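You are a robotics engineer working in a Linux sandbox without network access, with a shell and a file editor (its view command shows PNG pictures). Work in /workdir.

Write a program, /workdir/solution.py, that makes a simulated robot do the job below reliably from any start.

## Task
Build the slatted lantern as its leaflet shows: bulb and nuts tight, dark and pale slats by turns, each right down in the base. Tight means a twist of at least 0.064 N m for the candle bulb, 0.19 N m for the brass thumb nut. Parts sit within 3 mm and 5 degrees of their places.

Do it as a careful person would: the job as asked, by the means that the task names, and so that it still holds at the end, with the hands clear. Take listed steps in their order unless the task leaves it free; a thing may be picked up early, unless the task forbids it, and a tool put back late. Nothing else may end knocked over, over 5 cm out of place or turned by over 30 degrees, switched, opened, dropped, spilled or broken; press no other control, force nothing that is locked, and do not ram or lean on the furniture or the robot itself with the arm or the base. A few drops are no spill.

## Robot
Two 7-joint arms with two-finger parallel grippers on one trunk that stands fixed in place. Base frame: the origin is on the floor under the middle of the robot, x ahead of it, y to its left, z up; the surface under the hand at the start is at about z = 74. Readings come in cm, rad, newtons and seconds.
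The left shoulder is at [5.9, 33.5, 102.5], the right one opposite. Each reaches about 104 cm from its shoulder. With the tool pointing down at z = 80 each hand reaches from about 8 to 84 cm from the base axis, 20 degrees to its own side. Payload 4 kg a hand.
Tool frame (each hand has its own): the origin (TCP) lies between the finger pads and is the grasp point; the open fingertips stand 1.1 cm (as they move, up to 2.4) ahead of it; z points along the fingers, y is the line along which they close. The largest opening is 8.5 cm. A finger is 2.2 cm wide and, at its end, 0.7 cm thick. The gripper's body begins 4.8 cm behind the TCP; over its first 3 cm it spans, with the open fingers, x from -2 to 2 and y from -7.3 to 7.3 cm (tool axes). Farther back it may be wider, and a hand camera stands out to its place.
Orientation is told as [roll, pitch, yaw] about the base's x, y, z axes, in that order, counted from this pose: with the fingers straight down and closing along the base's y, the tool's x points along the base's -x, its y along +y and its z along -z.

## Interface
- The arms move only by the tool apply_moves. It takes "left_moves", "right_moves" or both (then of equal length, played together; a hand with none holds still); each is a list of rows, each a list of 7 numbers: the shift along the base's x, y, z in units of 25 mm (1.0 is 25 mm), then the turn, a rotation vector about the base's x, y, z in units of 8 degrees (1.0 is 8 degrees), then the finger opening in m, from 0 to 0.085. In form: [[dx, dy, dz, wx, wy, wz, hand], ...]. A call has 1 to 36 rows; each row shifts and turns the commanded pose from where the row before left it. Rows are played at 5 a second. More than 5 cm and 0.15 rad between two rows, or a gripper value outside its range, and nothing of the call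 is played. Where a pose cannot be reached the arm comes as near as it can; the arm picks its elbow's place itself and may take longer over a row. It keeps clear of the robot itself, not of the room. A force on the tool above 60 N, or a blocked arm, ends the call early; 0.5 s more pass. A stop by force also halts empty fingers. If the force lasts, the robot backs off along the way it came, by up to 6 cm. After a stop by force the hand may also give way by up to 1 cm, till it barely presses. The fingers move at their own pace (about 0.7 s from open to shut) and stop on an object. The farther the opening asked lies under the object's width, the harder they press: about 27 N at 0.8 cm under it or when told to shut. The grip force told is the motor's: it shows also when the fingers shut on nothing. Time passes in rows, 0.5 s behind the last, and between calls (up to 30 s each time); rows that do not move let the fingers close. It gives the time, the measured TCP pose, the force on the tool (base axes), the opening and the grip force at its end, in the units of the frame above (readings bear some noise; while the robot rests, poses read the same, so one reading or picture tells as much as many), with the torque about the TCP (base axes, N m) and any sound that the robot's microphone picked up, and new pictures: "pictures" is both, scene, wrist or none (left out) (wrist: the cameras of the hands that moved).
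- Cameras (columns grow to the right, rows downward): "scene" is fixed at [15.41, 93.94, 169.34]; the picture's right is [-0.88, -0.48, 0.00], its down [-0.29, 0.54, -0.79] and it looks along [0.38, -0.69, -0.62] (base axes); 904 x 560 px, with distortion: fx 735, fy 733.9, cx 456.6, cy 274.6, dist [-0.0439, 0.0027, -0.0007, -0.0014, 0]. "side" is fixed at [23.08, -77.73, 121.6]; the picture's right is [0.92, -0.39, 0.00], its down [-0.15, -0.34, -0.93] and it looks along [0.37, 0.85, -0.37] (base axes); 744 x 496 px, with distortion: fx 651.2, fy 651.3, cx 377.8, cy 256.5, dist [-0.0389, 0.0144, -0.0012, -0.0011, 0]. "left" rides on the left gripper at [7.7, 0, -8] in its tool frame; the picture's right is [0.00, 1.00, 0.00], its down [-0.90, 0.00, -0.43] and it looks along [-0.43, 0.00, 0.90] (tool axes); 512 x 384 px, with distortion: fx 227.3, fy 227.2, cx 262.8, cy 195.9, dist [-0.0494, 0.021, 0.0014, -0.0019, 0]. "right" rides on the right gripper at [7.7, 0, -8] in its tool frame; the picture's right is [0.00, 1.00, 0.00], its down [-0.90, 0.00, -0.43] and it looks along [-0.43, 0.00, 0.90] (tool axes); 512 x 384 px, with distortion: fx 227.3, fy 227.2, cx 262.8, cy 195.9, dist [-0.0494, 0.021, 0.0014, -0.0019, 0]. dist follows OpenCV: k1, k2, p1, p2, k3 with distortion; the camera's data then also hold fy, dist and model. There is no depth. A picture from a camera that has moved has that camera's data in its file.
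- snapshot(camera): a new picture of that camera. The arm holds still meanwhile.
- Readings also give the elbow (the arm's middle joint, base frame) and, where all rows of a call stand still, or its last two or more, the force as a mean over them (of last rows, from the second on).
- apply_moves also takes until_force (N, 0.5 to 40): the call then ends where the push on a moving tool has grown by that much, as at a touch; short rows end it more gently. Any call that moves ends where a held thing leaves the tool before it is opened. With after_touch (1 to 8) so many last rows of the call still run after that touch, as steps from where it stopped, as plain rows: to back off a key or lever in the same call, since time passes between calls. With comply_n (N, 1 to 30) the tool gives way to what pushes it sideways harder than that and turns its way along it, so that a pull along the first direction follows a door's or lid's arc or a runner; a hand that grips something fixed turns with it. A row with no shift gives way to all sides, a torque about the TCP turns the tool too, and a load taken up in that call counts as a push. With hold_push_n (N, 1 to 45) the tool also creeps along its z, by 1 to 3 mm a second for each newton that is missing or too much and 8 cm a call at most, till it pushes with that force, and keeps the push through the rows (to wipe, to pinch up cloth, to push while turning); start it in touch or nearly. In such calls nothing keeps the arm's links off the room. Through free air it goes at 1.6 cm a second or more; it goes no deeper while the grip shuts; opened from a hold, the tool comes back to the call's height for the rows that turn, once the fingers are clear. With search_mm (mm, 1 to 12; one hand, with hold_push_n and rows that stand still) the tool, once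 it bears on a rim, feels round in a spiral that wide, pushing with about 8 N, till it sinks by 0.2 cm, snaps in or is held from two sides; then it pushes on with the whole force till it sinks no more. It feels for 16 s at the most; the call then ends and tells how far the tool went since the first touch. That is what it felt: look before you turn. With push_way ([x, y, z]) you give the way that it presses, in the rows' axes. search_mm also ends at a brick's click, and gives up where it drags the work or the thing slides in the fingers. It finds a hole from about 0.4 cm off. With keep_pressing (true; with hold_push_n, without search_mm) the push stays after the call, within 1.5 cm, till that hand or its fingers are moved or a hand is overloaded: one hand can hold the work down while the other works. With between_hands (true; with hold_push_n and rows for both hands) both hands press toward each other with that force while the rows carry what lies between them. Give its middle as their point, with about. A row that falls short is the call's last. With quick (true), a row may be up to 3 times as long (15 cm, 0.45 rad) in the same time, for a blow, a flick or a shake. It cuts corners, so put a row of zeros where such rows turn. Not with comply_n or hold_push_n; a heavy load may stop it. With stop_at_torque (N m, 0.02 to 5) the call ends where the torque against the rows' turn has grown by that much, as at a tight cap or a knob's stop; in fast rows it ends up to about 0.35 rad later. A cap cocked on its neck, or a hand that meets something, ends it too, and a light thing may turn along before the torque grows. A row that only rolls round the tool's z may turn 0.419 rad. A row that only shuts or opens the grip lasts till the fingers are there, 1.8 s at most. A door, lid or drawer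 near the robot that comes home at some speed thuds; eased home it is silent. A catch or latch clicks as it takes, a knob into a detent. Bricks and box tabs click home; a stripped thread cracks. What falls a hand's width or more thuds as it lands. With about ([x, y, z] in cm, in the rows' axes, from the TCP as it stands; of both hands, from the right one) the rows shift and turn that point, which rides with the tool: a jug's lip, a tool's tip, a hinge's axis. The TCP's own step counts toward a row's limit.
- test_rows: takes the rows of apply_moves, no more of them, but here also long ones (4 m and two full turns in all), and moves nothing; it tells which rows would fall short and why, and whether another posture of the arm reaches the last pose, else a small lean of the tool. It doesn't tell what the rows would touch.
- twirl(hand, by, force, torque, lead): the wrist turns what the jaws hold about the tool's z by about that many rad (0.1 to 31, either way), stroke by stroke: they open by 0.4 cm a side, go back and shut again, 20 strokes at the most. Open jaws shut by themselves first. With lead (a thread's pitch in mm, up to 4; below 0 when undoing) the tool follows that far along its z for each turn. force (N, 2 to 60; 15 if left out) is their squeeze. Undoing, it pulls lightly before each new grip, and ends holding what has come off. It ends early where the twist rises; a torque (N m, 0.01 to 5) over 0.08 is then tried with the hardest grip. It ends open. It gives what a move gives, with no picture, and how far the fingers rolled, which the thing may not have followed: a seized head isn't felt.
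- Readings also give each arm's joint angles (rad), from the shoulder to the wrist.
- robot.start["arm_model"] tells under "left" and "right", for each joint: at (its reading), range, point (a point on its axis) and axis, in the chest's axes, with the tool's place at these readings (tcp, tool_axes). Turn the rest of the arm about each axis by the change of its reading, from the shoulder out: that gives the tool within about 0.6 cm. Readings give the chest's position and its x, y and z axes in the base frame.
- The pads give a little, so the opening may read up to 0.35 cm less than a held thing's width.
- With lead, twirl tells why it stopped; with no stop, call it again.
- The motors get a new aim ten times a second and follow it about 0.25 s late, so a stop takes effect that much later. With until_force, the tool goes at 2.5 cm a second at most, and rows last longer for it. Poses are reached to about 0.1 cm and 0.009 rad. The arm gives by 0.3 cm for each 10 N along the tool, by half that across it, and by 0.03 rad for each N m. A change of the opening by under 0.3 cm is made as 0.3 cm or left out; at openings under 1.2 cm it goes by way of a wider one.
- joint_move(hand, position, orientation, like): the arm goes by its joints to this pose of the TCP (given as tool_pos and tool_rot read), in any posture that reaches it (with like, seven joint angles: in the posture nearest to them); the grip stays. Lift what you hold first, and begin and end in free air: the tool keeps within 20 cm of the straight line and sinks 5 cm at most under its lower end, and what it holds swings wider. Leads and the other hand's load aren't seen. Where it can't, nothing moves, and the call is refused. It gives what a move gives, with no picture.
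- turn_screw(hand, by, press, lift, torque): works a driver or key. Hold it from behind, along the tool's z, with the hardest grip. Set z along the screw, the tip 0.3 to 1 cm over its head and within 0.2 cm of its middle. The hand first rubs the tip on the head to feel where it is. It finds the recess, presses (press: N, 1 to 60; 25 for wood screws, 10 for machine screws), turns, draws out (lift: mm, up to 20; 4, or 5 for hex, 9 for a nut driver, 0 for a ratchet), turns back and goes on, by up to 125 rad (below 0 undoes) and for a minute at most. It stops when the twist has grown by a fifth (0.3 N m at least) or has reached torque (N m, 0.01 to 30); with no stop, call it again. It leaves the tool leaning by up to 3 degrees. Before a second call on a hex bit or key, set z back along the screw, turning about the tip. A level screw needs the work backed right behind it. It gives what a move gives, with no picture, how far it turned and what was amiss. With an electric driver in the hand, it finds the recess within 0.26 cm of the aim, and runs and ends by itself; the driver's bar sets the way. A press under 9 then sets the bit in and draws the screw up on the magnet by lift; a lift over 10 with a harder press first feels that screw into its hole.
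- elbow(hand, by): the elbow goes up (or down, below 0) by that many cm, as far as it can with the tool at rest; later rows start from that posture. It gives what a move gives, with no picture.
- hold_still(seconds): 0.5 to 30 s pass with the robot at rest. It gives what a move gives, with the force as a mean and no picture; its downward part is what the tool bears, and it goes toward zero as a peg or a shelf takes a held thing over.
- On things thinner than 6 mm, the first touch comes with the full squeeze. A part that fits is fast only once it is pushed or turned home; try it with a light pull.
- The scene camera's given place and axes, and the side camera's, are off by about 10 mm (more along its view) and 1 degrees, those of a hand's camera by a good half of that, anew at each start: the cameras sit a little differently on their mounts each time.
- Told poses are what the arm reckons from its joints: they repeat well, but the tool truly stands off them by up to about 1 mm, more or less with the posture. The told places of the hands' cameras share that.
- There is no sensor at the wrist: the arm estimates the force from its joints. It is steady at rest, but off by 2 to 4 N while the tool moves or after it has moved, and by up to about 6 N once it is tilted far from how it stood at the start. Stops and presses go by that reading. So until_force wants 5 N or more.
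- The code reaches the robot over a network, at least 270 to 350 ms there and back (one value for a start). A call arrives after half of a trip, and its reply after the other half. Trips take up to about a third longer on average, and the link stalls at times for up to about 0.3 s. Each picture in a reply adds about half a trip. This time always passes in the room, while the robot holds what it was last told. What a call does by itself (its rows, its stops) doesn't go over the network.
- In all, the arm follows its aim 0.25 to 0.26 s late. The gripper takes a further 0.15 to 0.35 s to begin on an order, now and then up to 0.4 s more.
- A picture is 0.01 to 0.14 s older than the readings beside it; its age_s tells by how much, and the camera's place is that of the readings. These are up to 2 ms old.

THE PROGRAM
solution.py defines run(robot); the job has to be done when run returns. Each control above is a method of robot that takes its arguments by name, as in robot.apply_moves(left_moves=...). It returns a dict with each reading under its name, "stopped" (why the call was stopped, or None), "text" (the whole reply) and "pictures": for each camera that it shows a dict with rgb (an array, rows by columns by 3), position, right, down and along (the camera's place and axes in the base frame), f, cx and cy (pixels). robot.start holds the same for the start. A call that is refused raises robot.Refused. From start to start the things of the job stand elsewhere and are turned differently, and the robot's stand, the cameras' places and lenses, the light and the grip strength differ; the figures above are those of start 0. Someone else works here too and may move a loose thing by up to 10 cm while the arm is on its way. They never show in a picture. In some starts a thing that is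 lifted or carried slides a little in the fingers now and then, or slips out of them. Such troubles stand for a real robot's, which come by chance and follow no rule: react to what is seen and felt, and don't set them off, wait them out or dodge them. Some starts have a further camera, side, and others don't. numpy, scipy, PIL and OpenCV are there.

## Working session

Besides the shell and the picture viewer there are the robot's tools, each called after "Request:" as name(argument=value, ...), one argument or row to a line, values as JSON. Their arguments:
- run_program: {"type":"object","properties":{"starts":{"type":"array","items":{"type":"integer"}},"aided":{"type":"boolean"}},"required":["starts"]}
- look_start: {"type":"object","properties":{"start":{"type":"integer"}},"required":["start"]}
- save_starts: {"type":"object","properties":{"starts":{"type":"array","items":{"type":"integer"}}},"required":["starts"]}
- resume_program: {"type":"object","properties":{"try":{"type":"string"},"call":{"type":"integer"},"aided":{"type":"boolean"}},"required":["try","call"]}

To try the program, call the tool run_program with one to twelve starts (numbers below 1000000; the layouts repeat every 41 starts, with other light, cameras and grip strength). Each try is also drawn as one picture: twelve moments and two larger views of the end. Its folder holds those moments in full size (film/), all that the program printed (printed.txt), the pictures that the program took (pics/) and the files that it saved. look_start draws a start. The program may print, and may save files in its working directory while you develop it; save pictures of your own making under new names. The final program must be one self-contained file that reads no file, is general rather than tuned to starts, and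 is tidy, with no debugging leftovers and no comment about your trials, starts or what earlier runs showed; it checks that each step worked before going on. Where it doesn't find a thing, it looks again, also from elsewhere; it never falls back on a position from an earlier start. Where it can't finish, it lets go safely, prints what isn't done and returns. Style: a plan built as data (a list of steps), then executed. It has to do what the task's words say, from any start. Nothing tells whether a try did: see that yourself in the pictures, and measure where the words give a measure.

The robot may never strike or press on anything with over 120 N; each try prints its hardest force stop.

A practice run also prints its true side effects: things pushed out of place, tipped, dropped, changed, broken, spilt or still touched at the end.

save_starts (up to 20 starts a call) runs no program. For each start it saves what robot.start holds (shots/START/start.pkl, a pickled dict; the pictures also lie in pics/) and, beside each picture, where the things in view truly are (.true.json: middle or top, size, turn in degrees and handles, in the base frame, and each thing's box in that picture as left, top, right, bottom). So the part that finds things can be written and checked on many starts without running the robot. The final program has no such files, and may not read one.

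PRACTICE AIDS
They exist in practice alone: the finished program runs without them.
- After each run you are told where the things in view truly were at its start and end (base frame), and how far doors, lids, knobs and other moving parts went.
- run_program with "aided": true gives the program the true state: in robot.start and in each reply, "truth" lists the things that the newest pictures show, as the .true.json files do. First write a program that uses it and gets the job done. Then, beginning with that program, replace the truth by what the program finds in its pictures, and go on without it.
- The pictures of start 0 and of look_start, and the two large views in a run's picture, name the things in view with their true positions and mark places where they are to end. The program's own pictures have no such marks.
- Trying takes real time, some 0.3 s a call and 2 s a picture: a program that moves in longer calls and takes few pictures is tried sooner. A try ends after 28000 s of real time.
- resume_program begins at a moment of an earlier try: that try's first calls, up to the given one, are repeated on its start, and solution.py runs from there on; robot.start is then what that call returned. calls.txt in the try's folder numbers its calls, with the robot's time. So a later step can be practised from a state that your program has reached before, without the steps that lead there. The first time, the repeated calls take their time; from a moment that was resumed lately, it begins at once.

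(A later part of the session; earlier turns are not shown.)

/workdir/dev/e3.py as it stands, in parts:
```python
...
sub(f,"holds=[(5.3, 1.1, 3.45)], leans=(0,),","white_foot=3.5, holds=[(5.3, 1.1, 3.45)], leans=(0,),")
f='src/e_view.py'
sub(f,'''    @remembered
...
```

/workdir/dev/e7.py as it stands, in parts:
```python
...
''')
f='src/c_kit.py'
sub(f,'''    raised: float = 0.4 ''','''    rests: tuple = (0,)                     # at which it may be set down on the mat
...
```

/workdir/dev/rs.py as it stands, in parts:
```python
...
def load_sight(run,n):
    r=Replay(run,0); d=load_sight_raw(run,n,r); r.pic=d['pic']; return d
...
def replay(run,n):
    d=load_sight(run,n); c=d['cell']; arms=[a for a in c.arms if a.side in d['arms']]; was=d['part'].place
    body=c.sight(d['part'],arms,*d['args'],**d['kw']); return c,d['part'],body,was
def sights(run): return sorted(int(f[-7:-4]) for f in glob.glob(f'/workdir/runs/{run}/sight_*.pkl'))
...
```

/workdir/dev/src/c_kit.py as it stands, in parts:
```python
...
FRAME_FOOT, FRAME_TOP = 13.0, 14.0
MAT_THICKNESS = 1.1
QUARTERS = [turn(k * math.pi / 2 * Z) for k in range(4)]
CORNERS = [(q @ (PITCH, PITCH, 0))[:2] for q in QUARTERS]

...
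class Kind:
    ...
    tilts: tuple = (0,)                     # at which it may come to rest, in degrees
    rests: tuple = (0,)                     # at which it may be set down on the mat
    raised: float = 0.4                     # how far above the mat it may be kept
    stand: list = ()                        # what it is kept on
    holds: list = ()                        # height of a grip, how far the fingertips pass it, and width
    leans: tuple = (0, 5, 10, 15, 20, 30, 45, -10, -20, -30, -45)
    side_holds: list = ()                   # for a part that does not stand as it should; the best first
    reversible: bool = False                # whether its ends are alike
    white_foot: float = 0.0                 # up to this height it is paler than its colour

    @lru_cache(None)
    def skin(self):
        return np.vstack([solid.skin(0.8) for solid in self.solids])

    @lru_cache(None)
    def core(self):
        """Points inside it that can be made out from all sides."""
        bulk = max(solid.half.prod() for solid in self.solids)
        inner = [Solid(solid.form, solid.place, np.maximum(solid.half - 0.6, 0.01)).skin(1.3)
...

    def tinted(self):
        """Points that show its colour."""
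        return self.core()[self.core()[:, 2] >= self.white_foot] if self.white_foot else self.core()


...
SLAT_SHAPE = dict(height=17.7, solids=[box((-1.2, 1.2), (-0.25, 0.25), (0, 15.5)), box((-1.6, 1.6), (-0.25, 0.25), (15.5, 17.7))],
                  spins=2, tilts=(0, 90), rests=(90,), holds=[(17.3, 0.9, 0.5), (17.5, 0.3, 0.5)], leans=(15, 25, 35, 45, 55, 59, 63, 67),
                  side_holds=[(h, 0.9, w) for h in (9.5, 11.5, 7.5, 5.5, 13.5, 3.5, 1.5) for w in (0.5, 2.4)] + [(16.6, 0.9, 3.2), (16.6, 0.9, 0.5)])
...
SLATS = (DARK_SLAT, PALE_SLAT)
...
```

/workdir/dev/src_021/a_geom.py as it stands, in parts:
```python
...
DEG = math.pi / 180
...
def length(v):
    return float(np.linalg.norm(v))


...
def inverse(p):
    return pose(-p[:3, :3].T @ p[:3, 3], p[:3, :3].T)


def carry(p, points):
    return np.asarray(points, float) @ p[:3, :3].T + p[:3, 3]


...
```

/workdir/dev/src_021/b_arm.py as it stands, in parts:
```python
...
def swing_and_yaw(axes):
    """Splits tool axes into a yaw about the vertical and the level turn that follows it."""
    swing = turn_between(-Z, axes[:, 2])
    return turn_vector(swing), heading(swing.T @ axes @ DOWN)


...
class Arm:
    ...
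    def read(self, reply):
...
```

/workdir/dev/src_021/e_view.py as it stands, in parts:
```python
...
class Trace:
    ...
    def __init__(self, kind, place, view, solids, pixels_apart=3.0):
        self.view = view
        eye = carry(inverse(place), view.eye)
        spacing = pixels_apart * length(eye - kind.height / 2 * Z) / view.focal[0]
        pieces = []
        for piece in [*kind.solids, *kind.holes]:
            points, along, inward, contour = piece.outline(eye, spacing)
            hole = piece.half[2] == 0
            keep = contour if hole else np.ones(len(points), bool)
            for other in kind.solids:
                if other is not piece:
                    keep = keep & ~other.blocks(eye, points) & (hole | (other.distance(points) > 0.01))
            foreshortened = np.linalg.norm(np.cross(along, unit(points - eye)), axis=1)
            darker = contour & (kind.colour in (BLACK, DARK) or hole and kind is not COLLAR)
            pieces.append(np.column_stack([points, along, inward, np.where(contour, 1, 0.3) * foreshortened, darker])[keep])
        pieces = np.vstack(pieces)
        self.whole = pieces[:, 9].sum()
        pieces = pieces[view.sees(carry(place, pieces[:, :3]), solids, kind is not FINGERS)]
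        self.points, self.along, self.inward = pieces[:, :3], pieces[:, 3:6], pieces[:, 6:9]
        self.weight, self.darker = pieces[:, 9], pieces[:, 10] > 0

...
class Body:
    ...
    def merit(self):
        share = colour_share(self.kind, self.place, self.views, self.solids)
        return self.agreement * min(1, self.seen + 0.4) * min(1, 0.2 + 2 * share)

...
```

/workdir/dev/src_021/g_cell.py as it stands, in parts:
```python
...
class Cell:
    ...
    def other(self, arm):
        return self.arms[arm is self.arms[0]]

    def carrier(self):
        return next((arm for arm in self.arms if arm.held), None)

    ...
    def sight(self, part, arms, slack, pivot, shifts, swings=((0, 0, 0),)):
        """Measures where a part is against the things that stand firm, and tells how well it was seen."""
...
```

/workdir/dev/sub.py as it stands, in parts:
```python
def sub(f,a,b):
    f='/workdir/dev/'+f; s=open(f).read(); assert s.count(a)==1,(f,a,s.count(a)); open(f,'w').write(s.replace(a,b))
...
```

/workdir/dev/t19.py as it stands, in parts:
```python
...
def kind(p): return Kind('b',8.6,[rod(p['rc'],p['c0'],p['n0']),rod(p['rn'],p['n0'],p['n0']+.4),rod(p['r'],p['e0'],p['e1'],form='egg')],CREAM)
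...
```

```bash
cd /workdir/dev; for r in 016_start12 016_start13 016_start9 018_start18 020_start121 020_start88 021_start125 021_start83; do echo $r; ./lg $r 18 26 | grep -E "^STEP|steer|lower" | awk '/^STEP/{if(t)print t, s, n; t=$0; sub(/.*: /,"",t); n=0} /steer/{s=$0; sub(/.*tool /,"",s)} /lower/{n++} END{print t, s, n}'; done
```

```text
016_start12
dark slat into the far side [72.82 5.23 110.28] yaw -90 lean 67 1
dark slat into the left side [67.57 11.64 111.42] yaw -1 lean 45 1
dark slat into the right side [63.91 0.12 96.11] yaw 0 lean 24 5
dark slat into the near side [61.29 6.83 111.69] yaw 89 lean 31 1
pale slat into the far side [72.94 6.52 95.19] yaw 89 lean 67 3
pale slat into the left side [64.17 11.55 111.35] yaw -0 lean 33 1
pale slat into the right side [68.12 0.06 111.38] yaw -1 lean 25 1
pale slat into the near side [68.12 0.06 111.38] yaw -1 lean 25 0
let go [68.12 0.06 111.38] yaw -1 lean 25 0
016_start13
dark slat into the far side [72.78 10.42 109.94] yaw -89 lean 67 1
dark slat into the left side [67.67 16.91 97.3] yaw 1 lean 38 2
dark slat into the right side [63.55 5.26 111.46] yaw -0 lean 36 1
dark slat into the near side [61.4 11.68 111.05] yaw 90 lean 45 1
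pale slat into the far side [72.79 11.59 95.03] yaw 90 lean 67 3
pale slat into the left side [64.53 16.82 111.01] yaw 1 lean 25 1
pale slat into the right side [68.64 5.33 95.1] yaw -0 lean 35 5
pale slat into the near side [61.16 7.98 111.59] yaw 90 lean 35 1
hands clear [61.16 7.98 111.59] yaw 90 lean 35 0
016_start9
dark slat into the far side [72.77 -2.82 110.74] yaw 90 lean 59 1
dark slat into the left side [67.83 6.63 111.38] yaw 0 lean 35 1
dark slat into the right side [64.45 -4.86 111.41] yaw 0 lean 25 1
dark slat into the near side [61.3 2.23 110.78] yaw 90 lean 25 1
pale slat into the far side [72.61 1.58 95.02] yaw 88 lean 61 12
pale slat into the left side [64.01 6.68 111.36] yaw 0 lean 35 1
pale slat into the right side [68.27 -5.02 111.03] yaw -1 lean 25 1
pale slat into the near side [61.19 -1.33 110.84] yaw 90 lean 24 1
hands clear [61.19 -1.33 110.84] yaw 90 lean 24 0
018_start18
  
020_start121
dark slat into the far side [72.79 -12.84 110.82] yaw 91 lean 59 1
dark slat into the left side [68.3 -3.31 111.47] yaw 0 lean 25 1
dark slat into the right side [64.7 -14.68 110.9] yaw 1 lean 15 1
dark slat into the near side [61.24 -7.53 111.] yaw 90 lean 22 1
pale slat into the far side [72.49 -8.24 96.34] yaw 93 lean 83 25
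pale slat into the left side [64.59 -3.17 111.11] yaw -0 lean 25 1
pale slat into the right side [68.74 -14.67 96.76] yaw 2 lean 15 2
pale slat into the near side [61.23 -11.31 111.23] yaw 91 lean 15 1
hands clear [61.23 -11.31 111.23] yaw 91 lean 15 0
020_start88
dark slat into the far side [72.89 -2.73 110.51] yaw 90 lean 59 1
dark slat into the left side [68.06 6.77 113.15] yaw 0 lean 34 1
dark slat into the right side [64.44 -4.7 111.46] yaw -0 lean 25 1
dark slat into the near side [61.44 2.23 110.61] yaw 90 lean 25 1
pale slat into the far side [73.07 1.56 110.45] yaw 89 lean 62 1
pale slat into the left side [64.14 6.81 111.27] yaw 0 lean 35 1
pale slat into the right side [68.29 -4.77 110.71] yaw -0 lean 24 1
pale slat into the near side [61.43 -1.35 110.92] yaw 90 lean 25 1
hands clear [61.43 -1.35 110.92] yaw 90 lean 25 0
021_start125
dark slat into the far side [72.73 5.61 110.35] yaw -90 lean 68 1
dark slat into the left side [67.32 11.78 111.27] yaw 0 lean 45 1
dark slat into the right side [64.58 0.31 111.4] yaw -1 lean 24 2
dark slat into the near side [61.09 6.93 111.55] yaw 91 lean 35 1
pale slat into the far side [72.49 6.7 109.74] yaw 91 lean 74 13
pale slat into the left side [64.03 11.76 110.66] yaw 0 lean 35 1
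pale slat into the right side [68.37 0.29 110.87] yaw 1 lean 24 1
pale slat into the near side [61.36 2.99 111.65] yaw 91 lean 34 2
hands clear [61.36 2.99 111.65] yaw 91 lean 34 0
021_start83
dark slat into the far side [72.95 -2.99 110.47] yaw 91 lean 59 1
dark slat into the left side [67.89 6.71 111.28] yaw 2 lean 35 1
dark slat into the right side [64.7 -4.95 110.91] yaw 2 lean 15 1
dark slat into the near side [61.42 1.74 110.75] yaw 91 lean 25 1
pale slat into the far side [72.95 1.42 110.11] yaw 89 lean 63 1
pale slat into the left side [63.88 6.69 111.37] yaw 1 lean 35 1
pale slat into the right side [68.12 -4.94 111.36] yaw 2 lean 25 2
pale slat into the near side [61.26 -1.62 110.94] yaw 91 lean 24 1
hands clear [61.26 -1.62 110.94] yaw 91 lean 24 0
```

```bash
cd /workdir/dev; cat rs.py; cat sk.py | head -40
```

```text
# replay of a sight call: python rs.py RUN CALL
exec(open('/workdir/dev/off.py').read())
_d=open('/workdir/dev/dbg.py').read()
exec(_d[_d.index("def pdesc"):_d.index("def extra")]); exec(_d[_d.index("KINDS_ ="):_d.index("class Pk")]); exec(_d[_d.index("def load_cell"):_d.index("def wrapf")])
class Replay:
    def __init__(s,run,pic):
        s.files=sorted(glob.glob(f'/workdir/runs/{run}/pics/*.png'),key=lambda f:int(os.path.basename(f).split('_')[0])); s.files=[f for f in s.files if not os.path.basename(f).startswith('000')]; s.pic=pic; s.shown=[]
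    def snapshot(s,camera):
        f=s.files[s.pic]; s.pic+=1; assert camera in f,(f,camera); s.shown.append(f)
        d=json.load(open(f.replace('.png','.json'))); d['rgb']=np.array(Image.open(f).convert('RGB')); return {'pictures':{camera:d}}
def load_sight(run,n):
    r=Replay(run,0); d=load_sight_raw(run,n,r); r.pic=d['pic']; return d
def load_sight_raw(run,n,r):
    class U(pickle.Unpickler):
        def persistent_load(s,p): return KINDS_[p[1]] if p[0]=='kind' else r
    raw=U(open(f'/workdir/runs/{run}/sight_{n:03d}.pkl','rb')).load(); seen={}
    def mk(o):
        if isinstance(o,dict) and '__cls' in o:
            if id(o) not in seen:
                c=globals()[o['__cls']]; x=seen[id(o)]=c.__new__(c); x.__dict__.update({k:mk(v) for k,v in o.items() if k!='__cls'})
            return seen[id(o)]
        return type(o)(mk(v) for v in o) if type(o) in (list,tuple) else o
    out={k:mk(v) for k,v in raw.items()}; b=out['cell'].bench
    if b is not None and 'stands' not in b.__dict__: b.stands, b.surroundings = b.surroundings[2:], b.surroundings[:2]
    return out
def replay(run,n):
    d=load_sight(run,n); c=d['cell']; arms=[a for a in c.arms if a.side in d['arms']]; was=d['part'].place
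    body=c.sight(d['part'],arms,*d['args'],**d['kw']); return c,d['part'],body,was
def sights(run): return sorted(int(f[-7:-4]) for f in glob.glob(f'/workdir/runs/{run}/sight_*.pkl'))
def prev(run,n): return max(k for k in sights(run) if k<n)
if __name__=='__main__':
    ims=[]
    for a in sys.argv[1:]:
        run,n=a.split(':'); c,part,body,was=replay(run,prev(run,int(n)))
        print(a,part.kind.name,pdesc(part.place),'merit %.2f agr %.2f seen %.2f'%(body.merit(),body.agreement,body.seen),c.robot.shown)
        for v in body.views:
            W=int(os.environ.get('W',512)); c0=v.project(carry(part.place,(0,0,float(os.environ.get('H',part.kind.height/2))))) if W<512 else v.size/2
            lo=np.round(c0-(W/2,W*3/8)).astype(int); S=int(os.environ.get('S',512)); z=S/W
            im=Image.fromarray(v.rgb).crop((*lo,lo[0]+W,lo[1]+W*3//4)).resize((S,S*3//4),Image.BICUBIC); dr=ImageDraw.Draw(im); t=Trace(part.kind,part.place,v,body.solids)
            if len(t.points):
                for p in (t.laid(part.place)[1]+.5-lo)*z: dr.rectangle([p[0]-.5,p[1]-.5,p[0]+.5,p[1]+.5],fill=(255,0,0))
            dr.text((3,3),a,fill=(255,255,0)); ims.append(im)
    sheet(ims,'rs.png',int(os.environ.get('C',2)))
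# replay of take_stock
exec(open('/workdir/dev/rs.py').read().split("if __name__")[0])
def load_raw(f,r=None):
    class U(pickle.Unpickler):
        def persistent_load(s,p): return KINDS_[p[1]] if p[0]=='kind' else r
    raw=U(open(f,'rb')).load(); seen={}
    def mk(o):
        if isinstance(o,dict) and '__cls' in o:
            if id(o) not in seen:
                c=globals()[o['__cls']]; x=seen[id(o)]=c.__new__(c); x.__dict__.update({k:mk(v) for k,v in o.items() if k!='__cls'})
            return seen[id(o)]
        return type(o)(mk(v) for v in o) if type(o) in (list,tuple) else o
    out={k:mk(v) for k,v in raw.items()}; b=out['cell'].bench
    if b is not None and 'stands' not in b.__dict__: b.stands, b.surroundings = b.surroundings[2:], b.surroundings[:2]
    return out
def stock(run,n):
    d=load_raw(f'/workdir/runs/{run}/stock_{n:04d}.pkl'); N=len(d['places']); r=Replay(run,0); fs=r.files[d['pic']-N:d['pic']]
    fs=[f for f in fs if 'left' in f]+[f for f in fs if 'right' in f]; V=[]
    for f,p,s in zip(fs,d['places'],d['screens']):
        v=loadview(f); v.place=p; v.screens=s; v.white=d['cell'].arms['right' in f].white; V.append(v)
    return d['cell'],V,d['hints']
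def stocks(run): return sorted(int(f[-8:-4]) for f in glob.glob(f'/workdir/runs/{run}/stock_*.pkl'))
def crops(V,point,half=7,size=200,items=(),solids=()):
    ims=[]
    for v in V:
        c=v.project(np.array([point]))[0]
        if not ((c>0)&(c<v.size)).all(): continue
        w=half*v.focal[0]/length(v.eye-point); lo=np.round(c-w).astype(int); W=int(2*w); z=size/W
        im=Image.fromarray(v.rgb).crop((*lo,*(lo+W))).resize((size,size),Image.BICUBIC); dr=ImageDraw.Draw(im)
        for kind,place in items:
            t=Trace(kind,place,v,solids)
            if len(t.points):
                for p in (t.laid(place)[1]+.5-lo)*z: dr.rectangle([p[0]-.4,p[1]-.4,p[0]+.4,p[1]+.4],fill=(255,0,0))
        ims.append(im)
    return ims
```

```bash
cd /workdir/dev; export OMP_NUM_THREADS=1; W=64 H=0.3 S=400 C=4 python rs.py 021_start125:878 021_start125:889 021_start125:906 021_start125:916 021_start125:930 021_start125:994 2>&1 | cut -c1-150
```

```text
021_start125:878 pale slat [72.85  7.71 92.25] ax [0.  0.6] tilt 0.6 hd 89.4 merit 0.75 agr 0.75 seen 1.40 ['/workdir/runs/021_start125/pics/937_left.
021_start125:889 pale slat [72.72  7.61 91.84] ax [-0.4  0.9] tilt 1.0 hd 89.7 merit 0.78 agr 0.78 seen 1.42 ['/workdir/runs/021_start125/pics/948_lef
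021_start125:906 pale slat [73.09  7.62 91.19] ax [-1.1  0.7] tilt 1.3 hd 89.4 merit 0.73 agr 0.73 seen 1.36 ['/workdir/runs/021_start125/pics/966_lef
021_start125:916 pale slat [72.67  7.63 91.94] ax [-0.5  0.9] tilt 1.0 hd 89.5 merit 0.75 agr 0.75 seen 1.41 ['/workdir/runs/021_start125/pics/976_lef
021_start125:930 pale slat [73.05  7.71 91.28] ax [-0.6  1.1] tilt 1.2 hd 89.5 merit 0.70 agr 0.70 seen 1.35 ['/workdir/runs/021_start125/pics/990_lef
021_start125:994 pale slat [72.61  7.71 92.28] ax [-0.4  1.2] tilt 1.2 hd 90.7 merit 0.74 agr 0.74 seen 1.38 ['/workdir/runs/021_start125/pics/1055_le
```

View /workdir/v/rs.png

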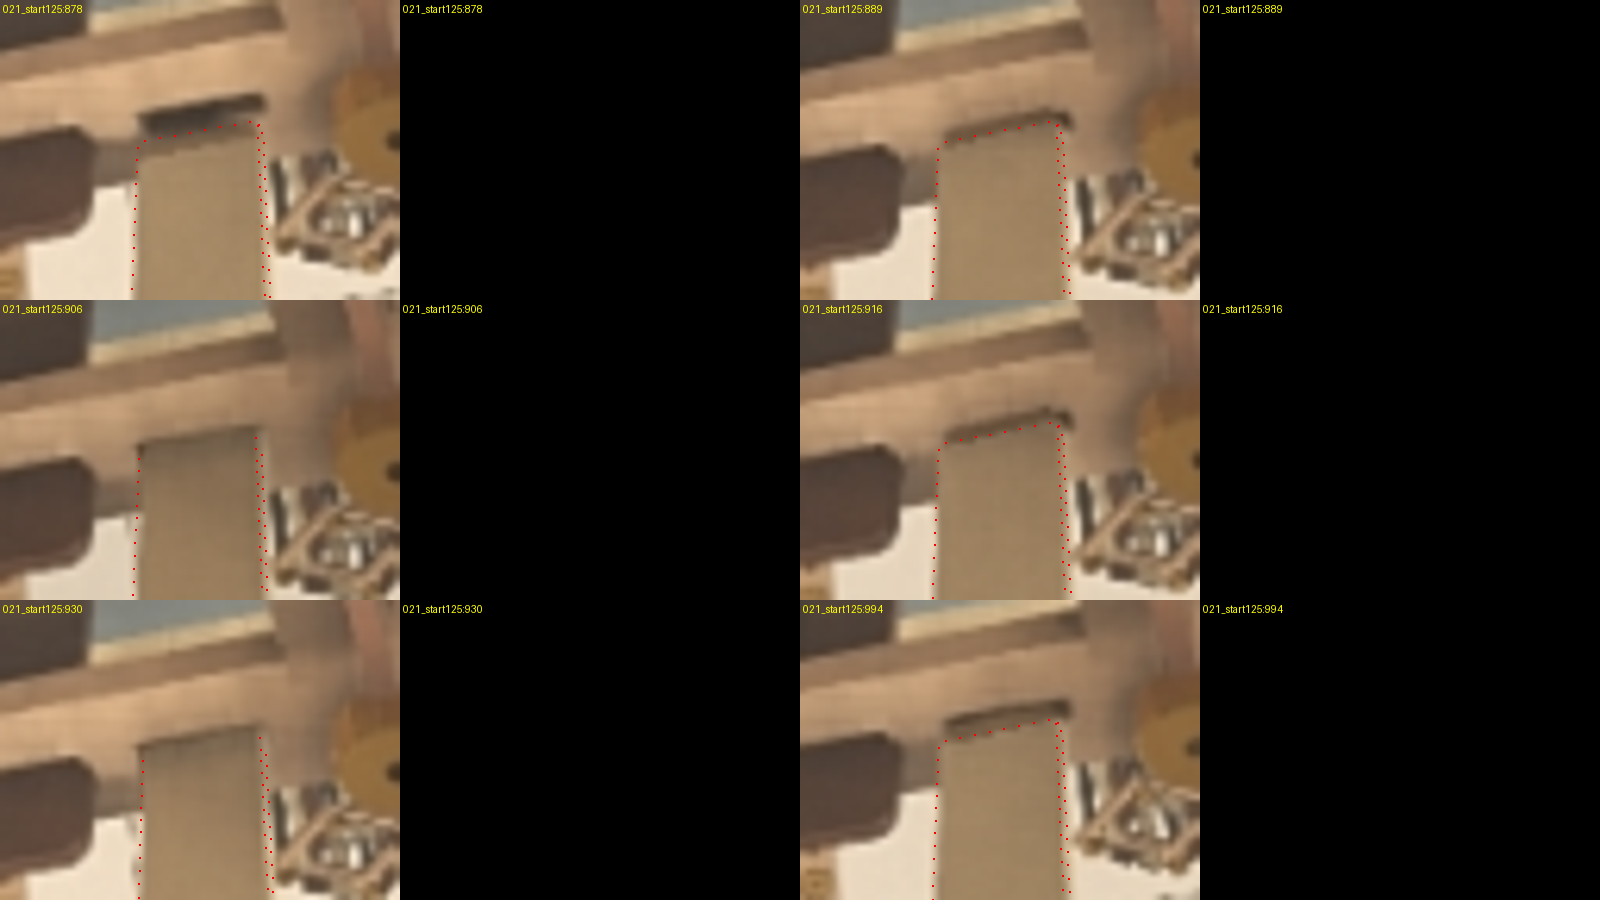

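```bash
cd /workdir/dev; export OMP_NUM_THREADS=1; ./lg 021_start83 18 22 | grep -E "STEP|sight" | cut -c1-120 | head -40
```

```text
STEP 18 call 674 t=1789.5 real 3812: dark slat into the far side
 sight 676 r dark slat: [65.11 -31.65 75.59] ax [-0.5 2.] hd -0.1 moved [-0. 0.03 0.] 1.0deg merit 0.44 seen 0.51
 sight 684 r dark slat: [72.68 -1.66 93.89] ax [-0.2 3.8] hd 88.8 moved [0.02 -0.86 -1.21] 4.5deg merit 0.87 seen 0.68
 sight 686 r dark slat: [72.95 -0.77 95.19] ax [-0.3 -0.6] hd 88.8 moved [-0. 0.01 0.] 0.1deg merit 0.88 seen 0.70
 sight 690 lr dark slat: [72.92 -0.32 93.37] ax [-0.5 -3.8] hd 90.4 moved [-0.05 0.81 1.27] 3.9deg merit 0.79 seen 1.29 
 sight 693 lr dark slat: [72.86 -1. 92.14] ax [0.1 -0.3] hd 90.4 moved [-0.02 -0.03 0.07] 0.0deg merit 0.78 seen 1.35 | 
 sight 698 lr dark slat: [72.95 -0.97 75.95] ax [-0.3 -0.5] hd 90.2 moved [0.14 -0.02 -0.3] 0.4deg merit 0.45 seen 0.44 
 sight 702 lr dark slat: [72.87 -1.03 76.07] ax [-0.2 0.2] hd 90.0 moved [0.05 -0.05 0.09] 0.3deg merit 0.74 seen 0.67 |
STEP 19 call 702 t=1851.3 real 3953: dark slat into the left side
 sight 705 r dark slat: [56.04 -21.76 75.55] ax [-0. 2.5] hd -179.0 moved [0.02 -0.16 0.01] 1.7deg merit 0.63 seen 0.89
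 sight 713 r dark slat: [68.97 6.54 94.98] ax [-0.1 0.3] hd -1.6 moved [-0.05 -0.24 -0.07] 1.2deg merit 0.77 seen 1.00
 sight 717 lr dark slat: [68.89 6.68 92.1] ax [-0.1 0.2] hd -1.3 moved [-0.03 0.13 0.12] 0.4deg merit 0.74 seen 1.73 | f
 sight 726 lr dark slat: [68.87 6.58 76.18] ax [0.2 0.2] hd 0.0 moved [-0.12 -0.03 -0.02] 0.3deg merit 0.65 seen 0.97 | 
 sight 730 lr dark slat: [68.86 6.58 76.07] ax [0.2 0.3] hd -0.3 moved [-0.05 -0.13 0.09] 0.7deg merit 0.70 seen 1.06 | 
STEP 20 call 730 t=1918.0 real 4071: dark slat into the right side
 sight 732 r dark slat: [56.07 -31.73 75.65] ax [-0. 2.3] hd -179.9 moved [0.04 -0.05 0.01] 1.3deg merit 0.63 seen 0.89
 sight 739 r dark slat: [65.17 -5.18 94.99] ax [-0.4 0.2] hd -1.3 moved [0.07 -0.04 -0.] 1.0deg merit 0.58 seen 1.00
 sight 743 lr dark slat: [64.98 -4.73 92.08] ax [-0.2 -1.] hd -1.4 moved [-0.23 0.1 -0.03] 0.8deg merit 0.65 seen 1.54 |
 sight 749 lr dark slat: [64.99 -4.73 76.27] ax [0.3 -0.5] hd 0.2 moved [-0.19 0.15 0.] 0.5deg merit 0.42 seen 0.67 | fr
 sight 753 lr dark slat: [65.12 -4.98 76.05] ax [-0.2 0.2] hd 1.1 moved [-0.01 -0.09 0.07] 1.1deg merit 0.60 seen 0.69 |
STEP 21 call 753 t=1959.5 real 4173: dark slat into the near side
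 sight 755 r dark slat: [64.6 -36.83 75.6] ax [-0.3 2.6] hd 0.2 moved [-0.52 -0.16 0.01] 1.8deg merit 0.70 seen 0.90
 sight 765 r dark slat: [61.11 3.35 95.2] ax [-0.1 -1.8] hd 89.1 moved [-0.06 0.61 0.04] 2.1deg merit 0.74 seen 1.00
 sight 767 r dark slat: [61.26 2.71 94.93] ax [-0.2 0.2] hd 89.7 moved [0.02 -0.1 -0.06] 0.4deg merit 0.75 seen 0.99
 sight 771 lr dark slat: [61.13 2.57 92.13] ax [0.3 2.5] hd 89.9 moved [-0.13 -0.07 -0.02] 2.1deg merit 0.73 seen 1.59 |
 sight 776 lr dark slat: [61.4 2.76 76.13] ax [0. 0.3] hd 89.6 moved [0.21 -0.1 -0.03] 0.5deg merit 0.51 seen 0.98 | fra
 sight 780 lr dark slat: [61.29 2.77 76.11] ax [-0.1 0.3] hd 90.5 moved [0.08 -0.03 0.14] 0.6deg merit 0.57 seen 1.11 | 
STEP 22 call 780 t=2020.3 real 4294: pale slat into the far side
```

```bash
cd /workdir/dev; export OMP_NUM_THREADS=1; W=40 H=0.8 S=400 C=4 python rs.py 021_start83:713 021_start83:739 021_start83:717 021_start83:743 021_start83:771 021_start83:765 021_start83:767 2>&1 | cut -c1-100
```

```text
021_start83:713 dark slat [68.97  6.54 94.98] ax [-0.1  0.3] tilt 0.3 hd -1.6 merit 0.77 agr 0.77 se
021_start83:739 dark slat [65.17 -5.18 94.99] ax [-0.4  0.2] tilt 0.5 hd -1.3 merit 0.58 agr 0.58 se
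021_start83:717 dark slat [68.89  6.68 92.1 ] ax [-0.1  0.2] tilt 0.2 hd -1.3 merit 0.74 agr 0.74 se
021_start83:743 dark slat [64.98 -4.73 92.08] ax [-0.2 -1. ] tilt 1.0 hd -1.4 merit 0.65 agr 0.65 se
021_start83:771 dark slat [61.13  2.57 92.13] ax [0.3 2.5] tilt 2.5 hd 89.9 merit 0.73 agr 0.73 seen
021_start83:765 dark slat [61.11  3.35 95.2 ] ax [-0.1 -1.8] tilt 1.8 hd 89.1 merit 0.74 agr 0.74 se
021_start83:767 dark slat [61.26  2.71 94.93] ax [-0.2  0.2] tilt 0.3 hd 89.7 merit 0.75 agr 0.75 se
```

View /workdir/v/rs.png

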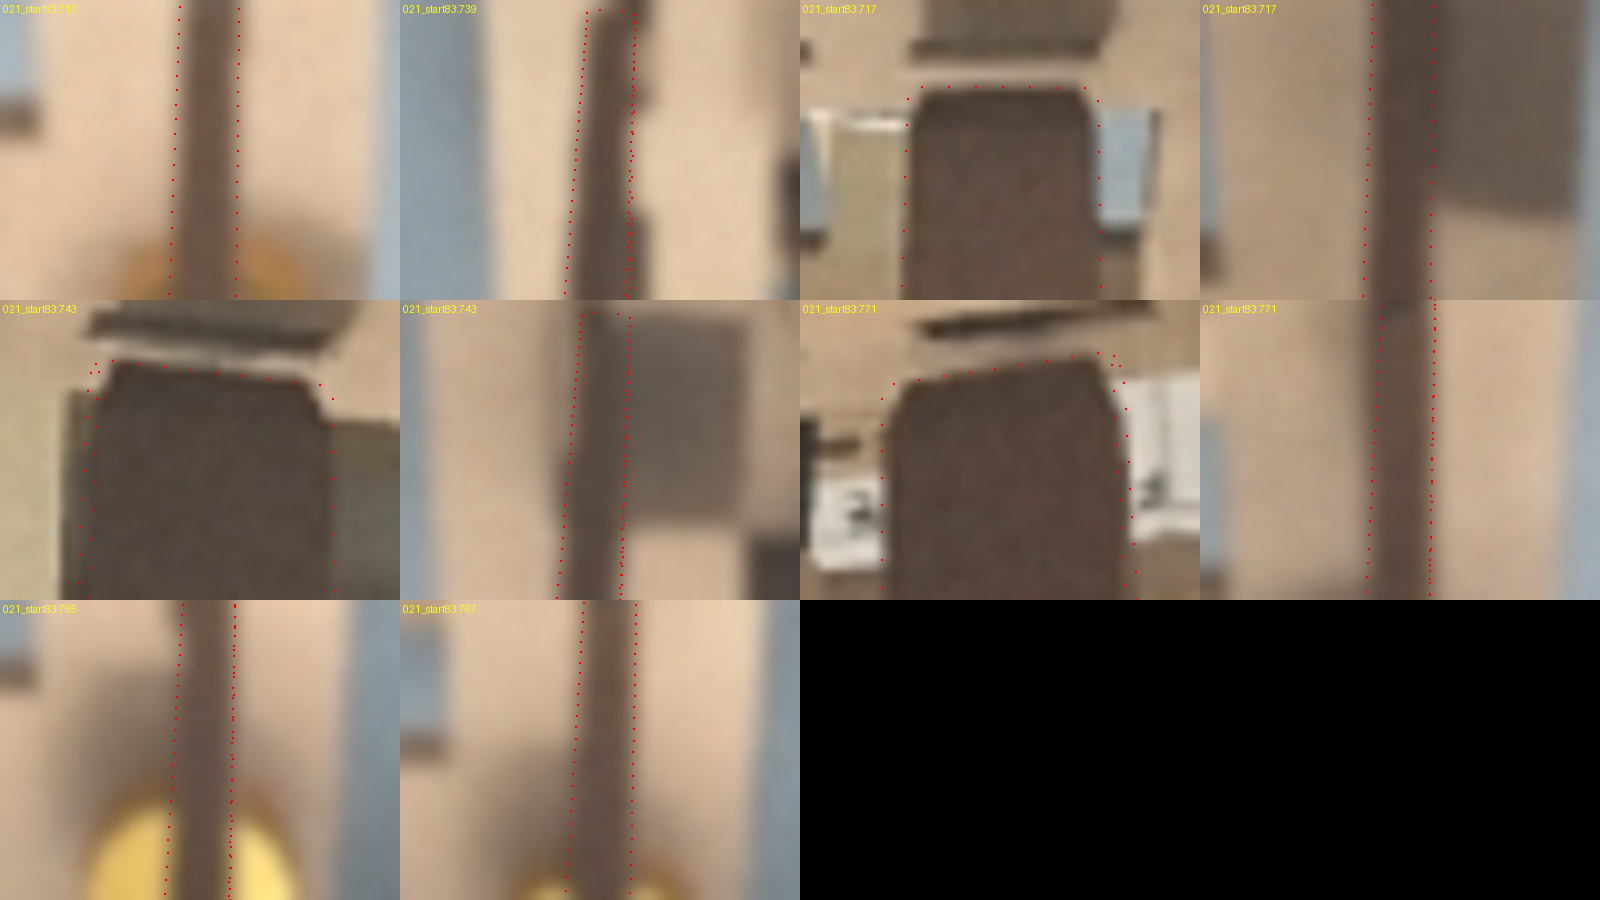

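```bash
cd /workdir/dev; export OMP_NUM_THREADS=1; cat > t60.py <<'EOF'
# in-hand offsets of slats by the holder's camera alone, from the ideal grip
exec(open('/workdir/dev/rs.py').read().split("if __name__")[0])
for run in sys.argv[1:]:
    last=None
    for n in sights(run):
        try: d=load_sight(run,n)
        except Exception as e: continue
        c=d['cell']; arm=c.carrier()
        if arm is None or d['part'].kind not in SLATS or len(d['arms'])!=1 or arm.held.part is not d['part'] or d['arms'][0]!=arm.side: continue
        off0=arm.held.offset.copy()
        if abs(off0[1,3])>1e-6 and abs(off0[1,3])>0.02: continue
        body=c.sight(d['part'],[arm],*d['args'],**d['kw'])
        off=inverse(arm.tool)@d['part'].place
        print(run,n,arm.side[0],'lean %.0f'%(length(swing_and_yaw(arm.tool[:3,:3])[0])/DEG),'y top %.2f foot %.2f'%(carry(off,(0,0,17))[1],off[1,3]),'spin %.1f'%(math.asin(off[1,0])/DEG*np.sign(off[1,1])),'merit %.2f'%body.merit())
EOF
( python t60.py 021_start125 020_start121 > o1.txt 2>&1 & python t60.py 021_start83 020_start88 > o2.txt 2>&1; wait ); cat o1.txt o2.txt
```

```text
021_start125 729 l lean 67 y top -0.01 foot -0.10 spin 0.0 merit 0.72
021_start125 753 r lean 45 y top -0.10 foot -0.14 spin -0.4 merit 0.80
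021_start125 807 r lean 25 y top -0.12 foot -0.14 spin -0.3 merit 0.72
021_start125 839 r lean 35 y top -0.14 foot -0.18 spin -0.2 merit 0.79
021_start125 868 r lean 67 y top -0.19 foot -0.29 spin -0.4 merit 0.73
020_start121 652 r lean 59 y top -0.09 foot -0.09 spin -0.1 merit 0.84
020_start121 682 r lean 25 y top -0.07 foot -0.13 spin 0.1 merit 0.72
020_start121 703 r lean 15 y top -0.08 foot -0.01 spin 0.3 merit 0.67
020_start121 727 r lean 25 y top -0.02 foot 0.01 spin 0.4 merit 0.72
020_start121 754 r lean 59 y top -0.10 foot -0.07 spin -0.3 merit 0.76
020_start121 954 r lean 25 y top -0.07 foot 0.04 spin 0.4 merit 0.68
020_start121 975 r lean 15 y top -0.03 foot 0.11 spin 0.3 merit 0.70
021_start83 683 r lean 59 y top -0.03 foot -0.01 spin -1.3 merit 0.87
021_start83 685 r lean 64 y top -0.05 foot -0.01 spin -1.4 merit 0.88
021_start83 712 r lean 35 y top -0.16 foot -0.24 spin -1.2 merit 0.77
021_start83 738 r lean 15 y top -0.11 foot -0.04 spin -1.0 merit 0.58
021_start83 764 r lean 25 y top 0.03 foot 0.05 spin -1.1 merit 0.74
021_start83 789 r lean 63 y top 0.02 foot -0.10 spin 1.1 merit 0.54
021_start83 812 r lean 35 y top -0.09 foot -0.04 spin -0.1 merit 0.58
021_start83 835 r lean 25 y top -0.16 foot -0.09 spin -1.0 merit 0.66
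021_start83 865 r lean 25 y top -0.01 foot 0.02 spin -0.6 merit 0.65
020_start88 567 r lean 59 y top 0.00 foot -0.04 spin -0.1 merit 0.82
020_start88 589 r lean 35 y top -0.07 foot 0.01 spin -0.1 merit 0.85
020_start88 591 r lean 37 y top -0.09 foot -0.04 spin -0.1 merit 0.76
020_start88 615 r lean 25 y top -0.12 foot -0.12 spin 0.2 merit 0.79
020_start88 637 r lean 25 y top 0.01 foot 0.09 spin 0.0 merit 0.73
020_start88 660 r lean 63 y top 0.01 foot 0.03 spin 0.1 merit 0.71
020_start88 688 r lean 35 y top -0.09 foot -0.12 spin 0.0 merit 0.73
020_start88 708 r lean 25 y top -0.04 foot 0.04 spin 0.2 merit 0.74
020_start88 731 r lean 25 y top -0.01 foot 0.06 spin 0.1 merit 0.77
```

```bash
cd /workdir/dev; export OMP_NUM_THREADS=1; W=56 H=0.0 S=400 C=4 python rs.py 021_start83:713 021_start83:684 021_start83:686 021_start83:765 020_start88:568 020_start88:590 021_start125:754 021_start125:840 2>&1 | cut -c1-100
```

```text
021_start83:713 dark slat [68.97  6.54 94.98] ax [-0.1  0.3] tilt 0.3 hd -1.6 merit 0.77 agr 0.77 se
021_start83:684 dark slat [72.68 -1.66 93.89] ax [-0.2  3.8] tilt 3.9 hd 88.8 merit 0.87 agr 0.87 se
021_start83:686 dark slat [72.95 -0.77 95.19] ax [-0.3 -0.6] tilt 0.7 hd 88.8 merit 0.88 agr 0.88 se
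021_start83:765 dark slat [61.11  3.35 95.2 ] ax [-0.1 -1.8] tilt 1.8 hd 89.1 merit 0.74 agr 0.74 se
020_start88:568 dark slat [72.58 -0.93 95.22] ax [ 0.1 -0.8] tilt 0.8 hd 89.8 merit 0.82 agr 0.82 se
020_start88:590 dark slat [68.24  6.68 93.18] ax [2.5 0.1] tilt 2.5 hd -0.1 merit 0.85 agr 0.85 seen
021_start125:754 dark slat [68.86 11.31 95.24] ax [0.  0.8] tilt 0.8 hd -0.8 merit 0.80 agr 0.80 see
021_start125:840 dark slat [61.42  8.04 95.31] ax [-0.4 -0.2] tilt 0.4 hd 90.0 merit 0.79 agr 0.79 s
```

View /workdir/v/rs.png

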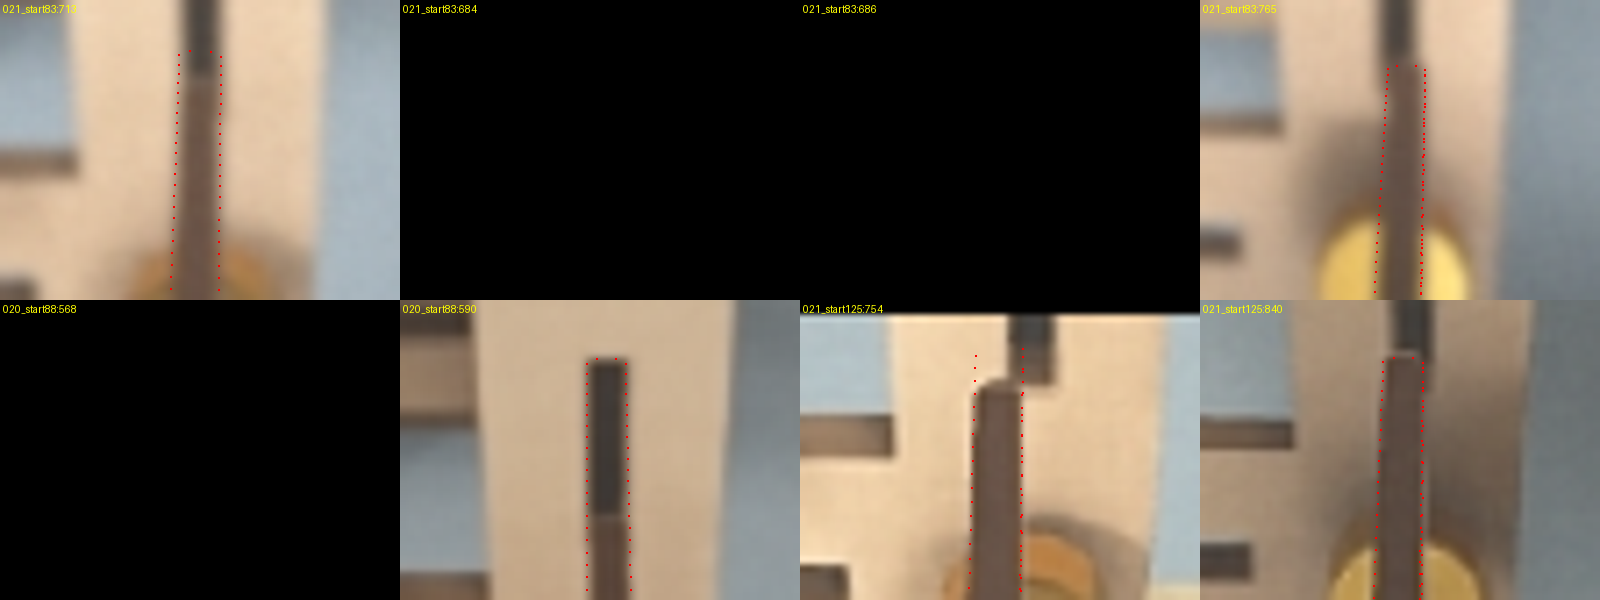

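```bash
cd /workdir/dev; export OMP_NUM_THREADS=1; cat off.py; python - <<'EOF'
from sub import *
sub('src/c_kit.py','''    white_foot: float = 0.0                 # up to this height it is paler than its colour
''','''    white_foot: float = 0.0                 # up to this height it is paler than its colour
    taper: tuple = (0, 0, 0)                # the share of its width and thickness that its foot lacks
''')
sub('src/c_kit.py','''    def tinted(self):''','''    def tapered(self, points):
        return points * (1 - np.outer(np.clip(1 - points[:, 2] / LEAD_IN, 0, 1), self.taper))

    def tinted(self):''')
sub('src/c_kit.py','''MAT_THICKNESS = 1.1
''','''MAT_THICKNESS = 1.1
LEAD_IN = 0.7                               # the length of the tapered end of a slat or a rod
''')
sub('src/c_kit.py','''                  spins=2, tilts=(0, 90), rests=(90,), holds''','''                  taper=(0.17, 0.6, 0), spins=2, tilts=(0, 90), rests=(90,),
                  holds''')
sub('src/e_view.py','np.column_stack([points, along, inward, np.where','np.column_stack([kind.tapered(points), along, inward, np.where')
EOF
cat > t61.py <<'EOF'
# slat sights at the gate with several tapers
exec(open('/workdir/dev/rs.py').read().split("if __name__")[0])
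for run in sys.argv[1:]:
    for n in sights(run):
        try: d=load_sight(run,n)
        except Exception as e: continue
        c=d['cell']; arm=c.carrier()
        if arm is None or d['part'].kind not in SLATS or len(d['arms'])!=2 or not 91.7<d['part'].place[2,3]<93: continue
        if run=='021_start125' and 905<n<1000 or run=='020_start121' and 770<n<950: continue
        out=[]
        for taper in (0,0,0),(.17,0,0),(.17,.4,0),(.17,.8,0):
            for k in SLATS: k.taper=taper
            c,part,body,was=replay(run,n); out.append((part.place[:3,3],body.agreement))
        w=c.other(c.carrier()); 
        print(run,n,'lean %.0f'%(length(swing_and_yaw(arm.tool[:3,:3])[0])/DEG),out[0][0].round(2),'%.2f'%out[0][1],*['| %s %.2f'%((p-out[0][0]).round(2),a) for p,a in out[1:]],flush=True)
EOF
( python t61.py 021_start125 > o1.txt 2>&1 & python t61.py 021_start83 > o2.txt 2>&1; wait ); cat o1.txt o2.txt
```

```text
import pickle,sys,json,glob,time,os
for f in sorted(glob.glob('/workdir/dev/src/[a-z]_*.py')): exec(compile(open(f).read(),f,'exec'))
exec(open('/workdir/dev/truthbench.py').read())
from PIL import Image, ImageDraw
np.set_printoptions(precision=2,suppress=True,linewidth=200)
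def things(s):
    th={}
    for f in glob.glob(f'/workdir/shots/{s%41}/pics/*.true.json'):
        for t in json.load(open(f))['things']: th[(t['name'],tuple(t['centre']))]=t
    return list(th.values())
def loadview(f,lens=np.eye(4),opening=8.5):
    f=f.replace('.png',''); d=json.load(open(f+'.json')); d['rgb']=np.array(Image.open(f+'.png').convert('RGB'))
    v=View(d,lens); v.name=f; v.opening=opening; rescreen(v); return v
def rescreen(v):
    tool=v.told@inverse(CAMERA_MOUNT); v.screens=[s.at(tool) for s,_ in hand_solids(v.opening)[:14]]
def survey(run):
    out=[];L={}
    for side in ('left','right'):
        V=[loadview(f) for f in sorted(glob.glob(f'/workdir/runs/{run}/pics/*_{side}.png'))[1:8]]
        c=f'/workdir/dev/cache/{run}_{side}.npy'
        if os.path.exists(c): e=np.load(c); e=e if e.ndim==2 else pose(e[:3],turn(e[3:]))
        else: e=calibrate(V); np.save(c,e)
        for v in V: v.place=v.told@e
        for v in V: v.side=side
        out+=V;L[side]=e
    return out,L
def overlay(view,items,zoom=4,pad=12,solids=(),size=None):
    P=[]
    for kind,place in items:
        t=Trace(kind,place,view,solids)
        if len(t.points): P.append(t.laid(place)[1])
    if not P: return None
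    P=np.vstack(P); lo=np.floor(P.min(0)-pad).astype(int); hi=np.ceil(P.max(0)+pad).astype(int)
    if size: zoom=size/(hi-lo).max()
    im=Image.fromarray(view.rgb).crop((*lo,*hi)); im=im.resize((int(im.width*zoom),int(im.height*zoom)),Image.BICUBIC); d=ImageDraw.Draw(im)
    for p in (P-lo+0.5)*zoom: d.rectangle([p[0]-.6,p[1]-.6,p[0]+.6,p[1]+.6],fill=(255,0,0))
    return im
def sheet(ims,out,cols):
    ims=[i for i in ims if i is not None]
    w=max(i.width for i in ims);h=max(i.height for i in ims)
    W=Image.new('RGB',(cols*w,((len(ims)+cols-1)//cols)*h))
    for k,i in enumerate(ims):W.paste(i,((k%cols)*w,(k//cols)*h))
    W.save('/workdir/v/'+out)
def desc(T):
    s,y=swing_and_yaw(T[:3,:3]); return f'{T[:3,3].round(1)} yaw {y/DEG:.0f} lean {length(s)/DEG:.0f}'
RUNS=[f'006_start{s}' for s in (0,6,19,22)]+[f'013_start{s}' for s in (42,43,48,51,52,54,62,66,74,76,80,81)]
def truth_of_run(run):
    return things(int(run.split('start')[1]))
T81=[('brass collar',(51.7,32.1,75.9),0,0),('opal shade',(67.2,20.1,80.7),0,0),('candle bulb',(65.7,-14.3,77.0),71,98)]
_things=things
def things(s):
    if s%41!=40: return _things(s)
    return [t for t in _things(4) if t['name'] not in [n for n,*_ in T81]]+[dict(name=n,centre=list(c),yaw=y,tilt=t) for n,c,y,t in T81]
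def survey2(run):
    V,L=survey(run)
    for W in (V[:7],V[7:]):
        m=mat_colour(W,75)
        for v in W: v.white=m
    return V,L

def vec(T): return np.r_[T[:3,3],turn_vector(T[:3,:3])/DEG]
def survey3(run):
    V,L=survey2(run); M=np.load(f'/workdir/dev/cache/{run}_true.npy')
    for k,v in enumerate(V): v.place=v.told@M[k//7]
    return V
def agree(kind,place,views,solids,reach=3,sig=1.3):
    a=w=0
    for t in traces(kind,place,views,solids):
        _,px,n=t.laid(place); o,s=t.match(px,n,reach); a+=(t.weight*s*np.exp(-(o/sig)**2)).sum(); w+=t.weight.sum()
    return a/(w+1e-6)
def csearch(f,p,steps,rounds=3):
    p=dict(p); best=f(p)
    for r in range(rounds):
        for k in steps:
            for d in (1,-1):
                while True:
                    q=dict(p); q[k]+=d*steps[k]/2**r; v=f(q)
                    if v>best: best,p=v,q
                    else: break
        print({k:round(float(v),3) for k,v in p.items()},round(best,3),flush=True)
    return p
021_start125 732 lean 67 [72.67  3.84 92.21] 0.78 | [ 0.02 -0.    0.04] 0.79 | [-0.    0.    0.05] 0.79 | [-0.02  0.    0.01] 0.79
021_start125 757 lean 45 [68.73 11.59 92.46] 0.73 | [-0.   -0.   -0.01] 0.74 | [-0.   -0.   -0.07] 0.73 | [ 0.   -0.   -0.11] 0.72
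021_start125 811 lean 25 [64.9  -0.04 92.46] 0.78 | [ 0.01 -0.    0.  ] 0.80 | [ 0.    0.01 -0.03] 0.77 | [ 0.01 -0.   -0.09] 0.75
021_start125 819 lean 25 [65.09  0.04 92.26] 0.78 | [ 0. -0. -0.] 0.80 | [-0.    0.01 -0.04] 0.79 | [ 0.   -0.   -0.09] 0.79
021_start125 842 lean 35 [61.19  7.47 92.32] 0.78 | [-0.    0.01  0.01] 0.79 | [ 0.    0.01 -0.03] 0.78 | [-0.    0.01 -0.07] 0.78
021_start125 848 lean 35 [61.25  7.92 92.43] 0.76 | [-0.   -0.    0.02] 0.78 | [ 0.    0.   -0.03] 0.77 | [ 0.   -0.   -0.07] 0.77
021_start125 871 lean 66 [72.97  7.42 92.22] 0.80 | [-0.    0.01 -0.  ] 0.79 | [ 0.05 -0.    0.19] 0.78 | [ 0.04 -0.    0.12] 0.79
021_start125 876 lean 66 [72.85  7.71 92.25] 0.75 | [-0.    0.01 -0.01] 0.75 | [ 0.08 -0.02  0.14] 0.77 | [ 0.06 -0.02  0.08] 0.77
021_start125 883 lean 67 [72.92  7.7  92.58] 0.78 | [ 0.01  0.01 -0.03] 0.78 | [-0.01  0.02 -0.06] 0.78 | [-0.01  0.   -0.16] 0.80
021_start125 887 lean 67 [72.72  7.61 91.84] 0.78 | [-0.  0.  0.] 0.78 | [-0.03  0.01 -0.03] 0.79 | [-0.06  0.01 -0.06] 0.78
021_start125 890 lean 67 [72.71  7.61 92.28] 0.79 | [0.   0.01 0.02] 0.79 | [-0.01  0.01 -0.05] 0.78 | [-0.04  0.01 -0.09] 0.78
021_start125 897 lean 68 [72.75  7.72 91.92] 0.74 | [-0.01  0.01 -0.01] 0.74 | [-0.02  0.01 -0.07] 0.74 | [-0.04  0.02 -0.13] 0.74
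021_start125 900 lean 68 [72.76  7.73 92.32] 0.74 | [ 0.  0. -0.] 0.74 | [-0.01  0.01 -0.08] 0.75 | [-0.05  0.02 -0.11] 0.74
021_start83 688 lean 63 [72.92 -0.32 93.37] 0.79 | [ 0.01  0.1  -1.54] 0.78 | [-0.01  0.01 -0.04] 0.80 | [-0.    0.01 -0.14] 0.80
021_start83 691 lean 60 [72.86 -1.   92.14] 0.78 | [-0.    0.01 -0.  ] 0.79 | [-0.02  0.01 -0.05] 0.79 | [-0.03  0.01 -0.11] 0.78
021_start83 715 lean 35 [68.89  6.68 92.1 ] 0.74 | [0. 0. 0.] 0.75 | [-0.    0.   -0.02] 0.74 | [-0.    0.01 -0.08] 0.74
021_start83 741 lean 15 [64.98 -4.73 92.08] 0.65 | [-0. -0. -0.] 0.67 | [-0.    0.02 -0.04] 0.67 | [-0.    0.01 -0.08] 0.65
021_start83 769 lean 23 [61.13  2.57 92.13] 0.73 | [-0.   -0.03 -0.64] 0.75 | [-0.03 -0.02 -0.68] 0.73 | [-0.02 -0.01 -0.74] 0.72
021_start83 792 lean 63 [72.74  2.71 92.  ] 0.70 | [-0.  0. -0.] 0.70 | [-0.04  0.   -0.03] 0.70 | [-0.08  0.   -0.05] 0.69
021_start83 815 lean 35 [65.    6.81 92.07] 0.66 | [ 0.  0. -0.] 0.68 | [ 0.    0.01 -0.04] 0.66 | [ 0.   -0.   -0.07] 0.65
021_start83 838 lean 25 [68.95 -4.82 91.8 ] 0.68 | [0.   0.01 0.01] 0.69 | [ 0.   -0.01 -0.05] 0.67 | [ 0.   -0.04 -0.1 ] 0.67
021_start83 845 lean 26 [68.86 -4.98 91.85] 0.69 | [-0.   -0.02  0.18] 0.71 | [ 0.01 -0.04  0.34] 0.73 | [ 0.01 -0.04  0.3 ] 0.73
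021_start83 869 lean 25 [61.07 -0.85 91.86] 0.67 | [-0.    0.   -0.01] 0.68 | [-0.05  0.01 -0.  ] 0.67 | [-0.02  0.01 -0.09] 0.64
```

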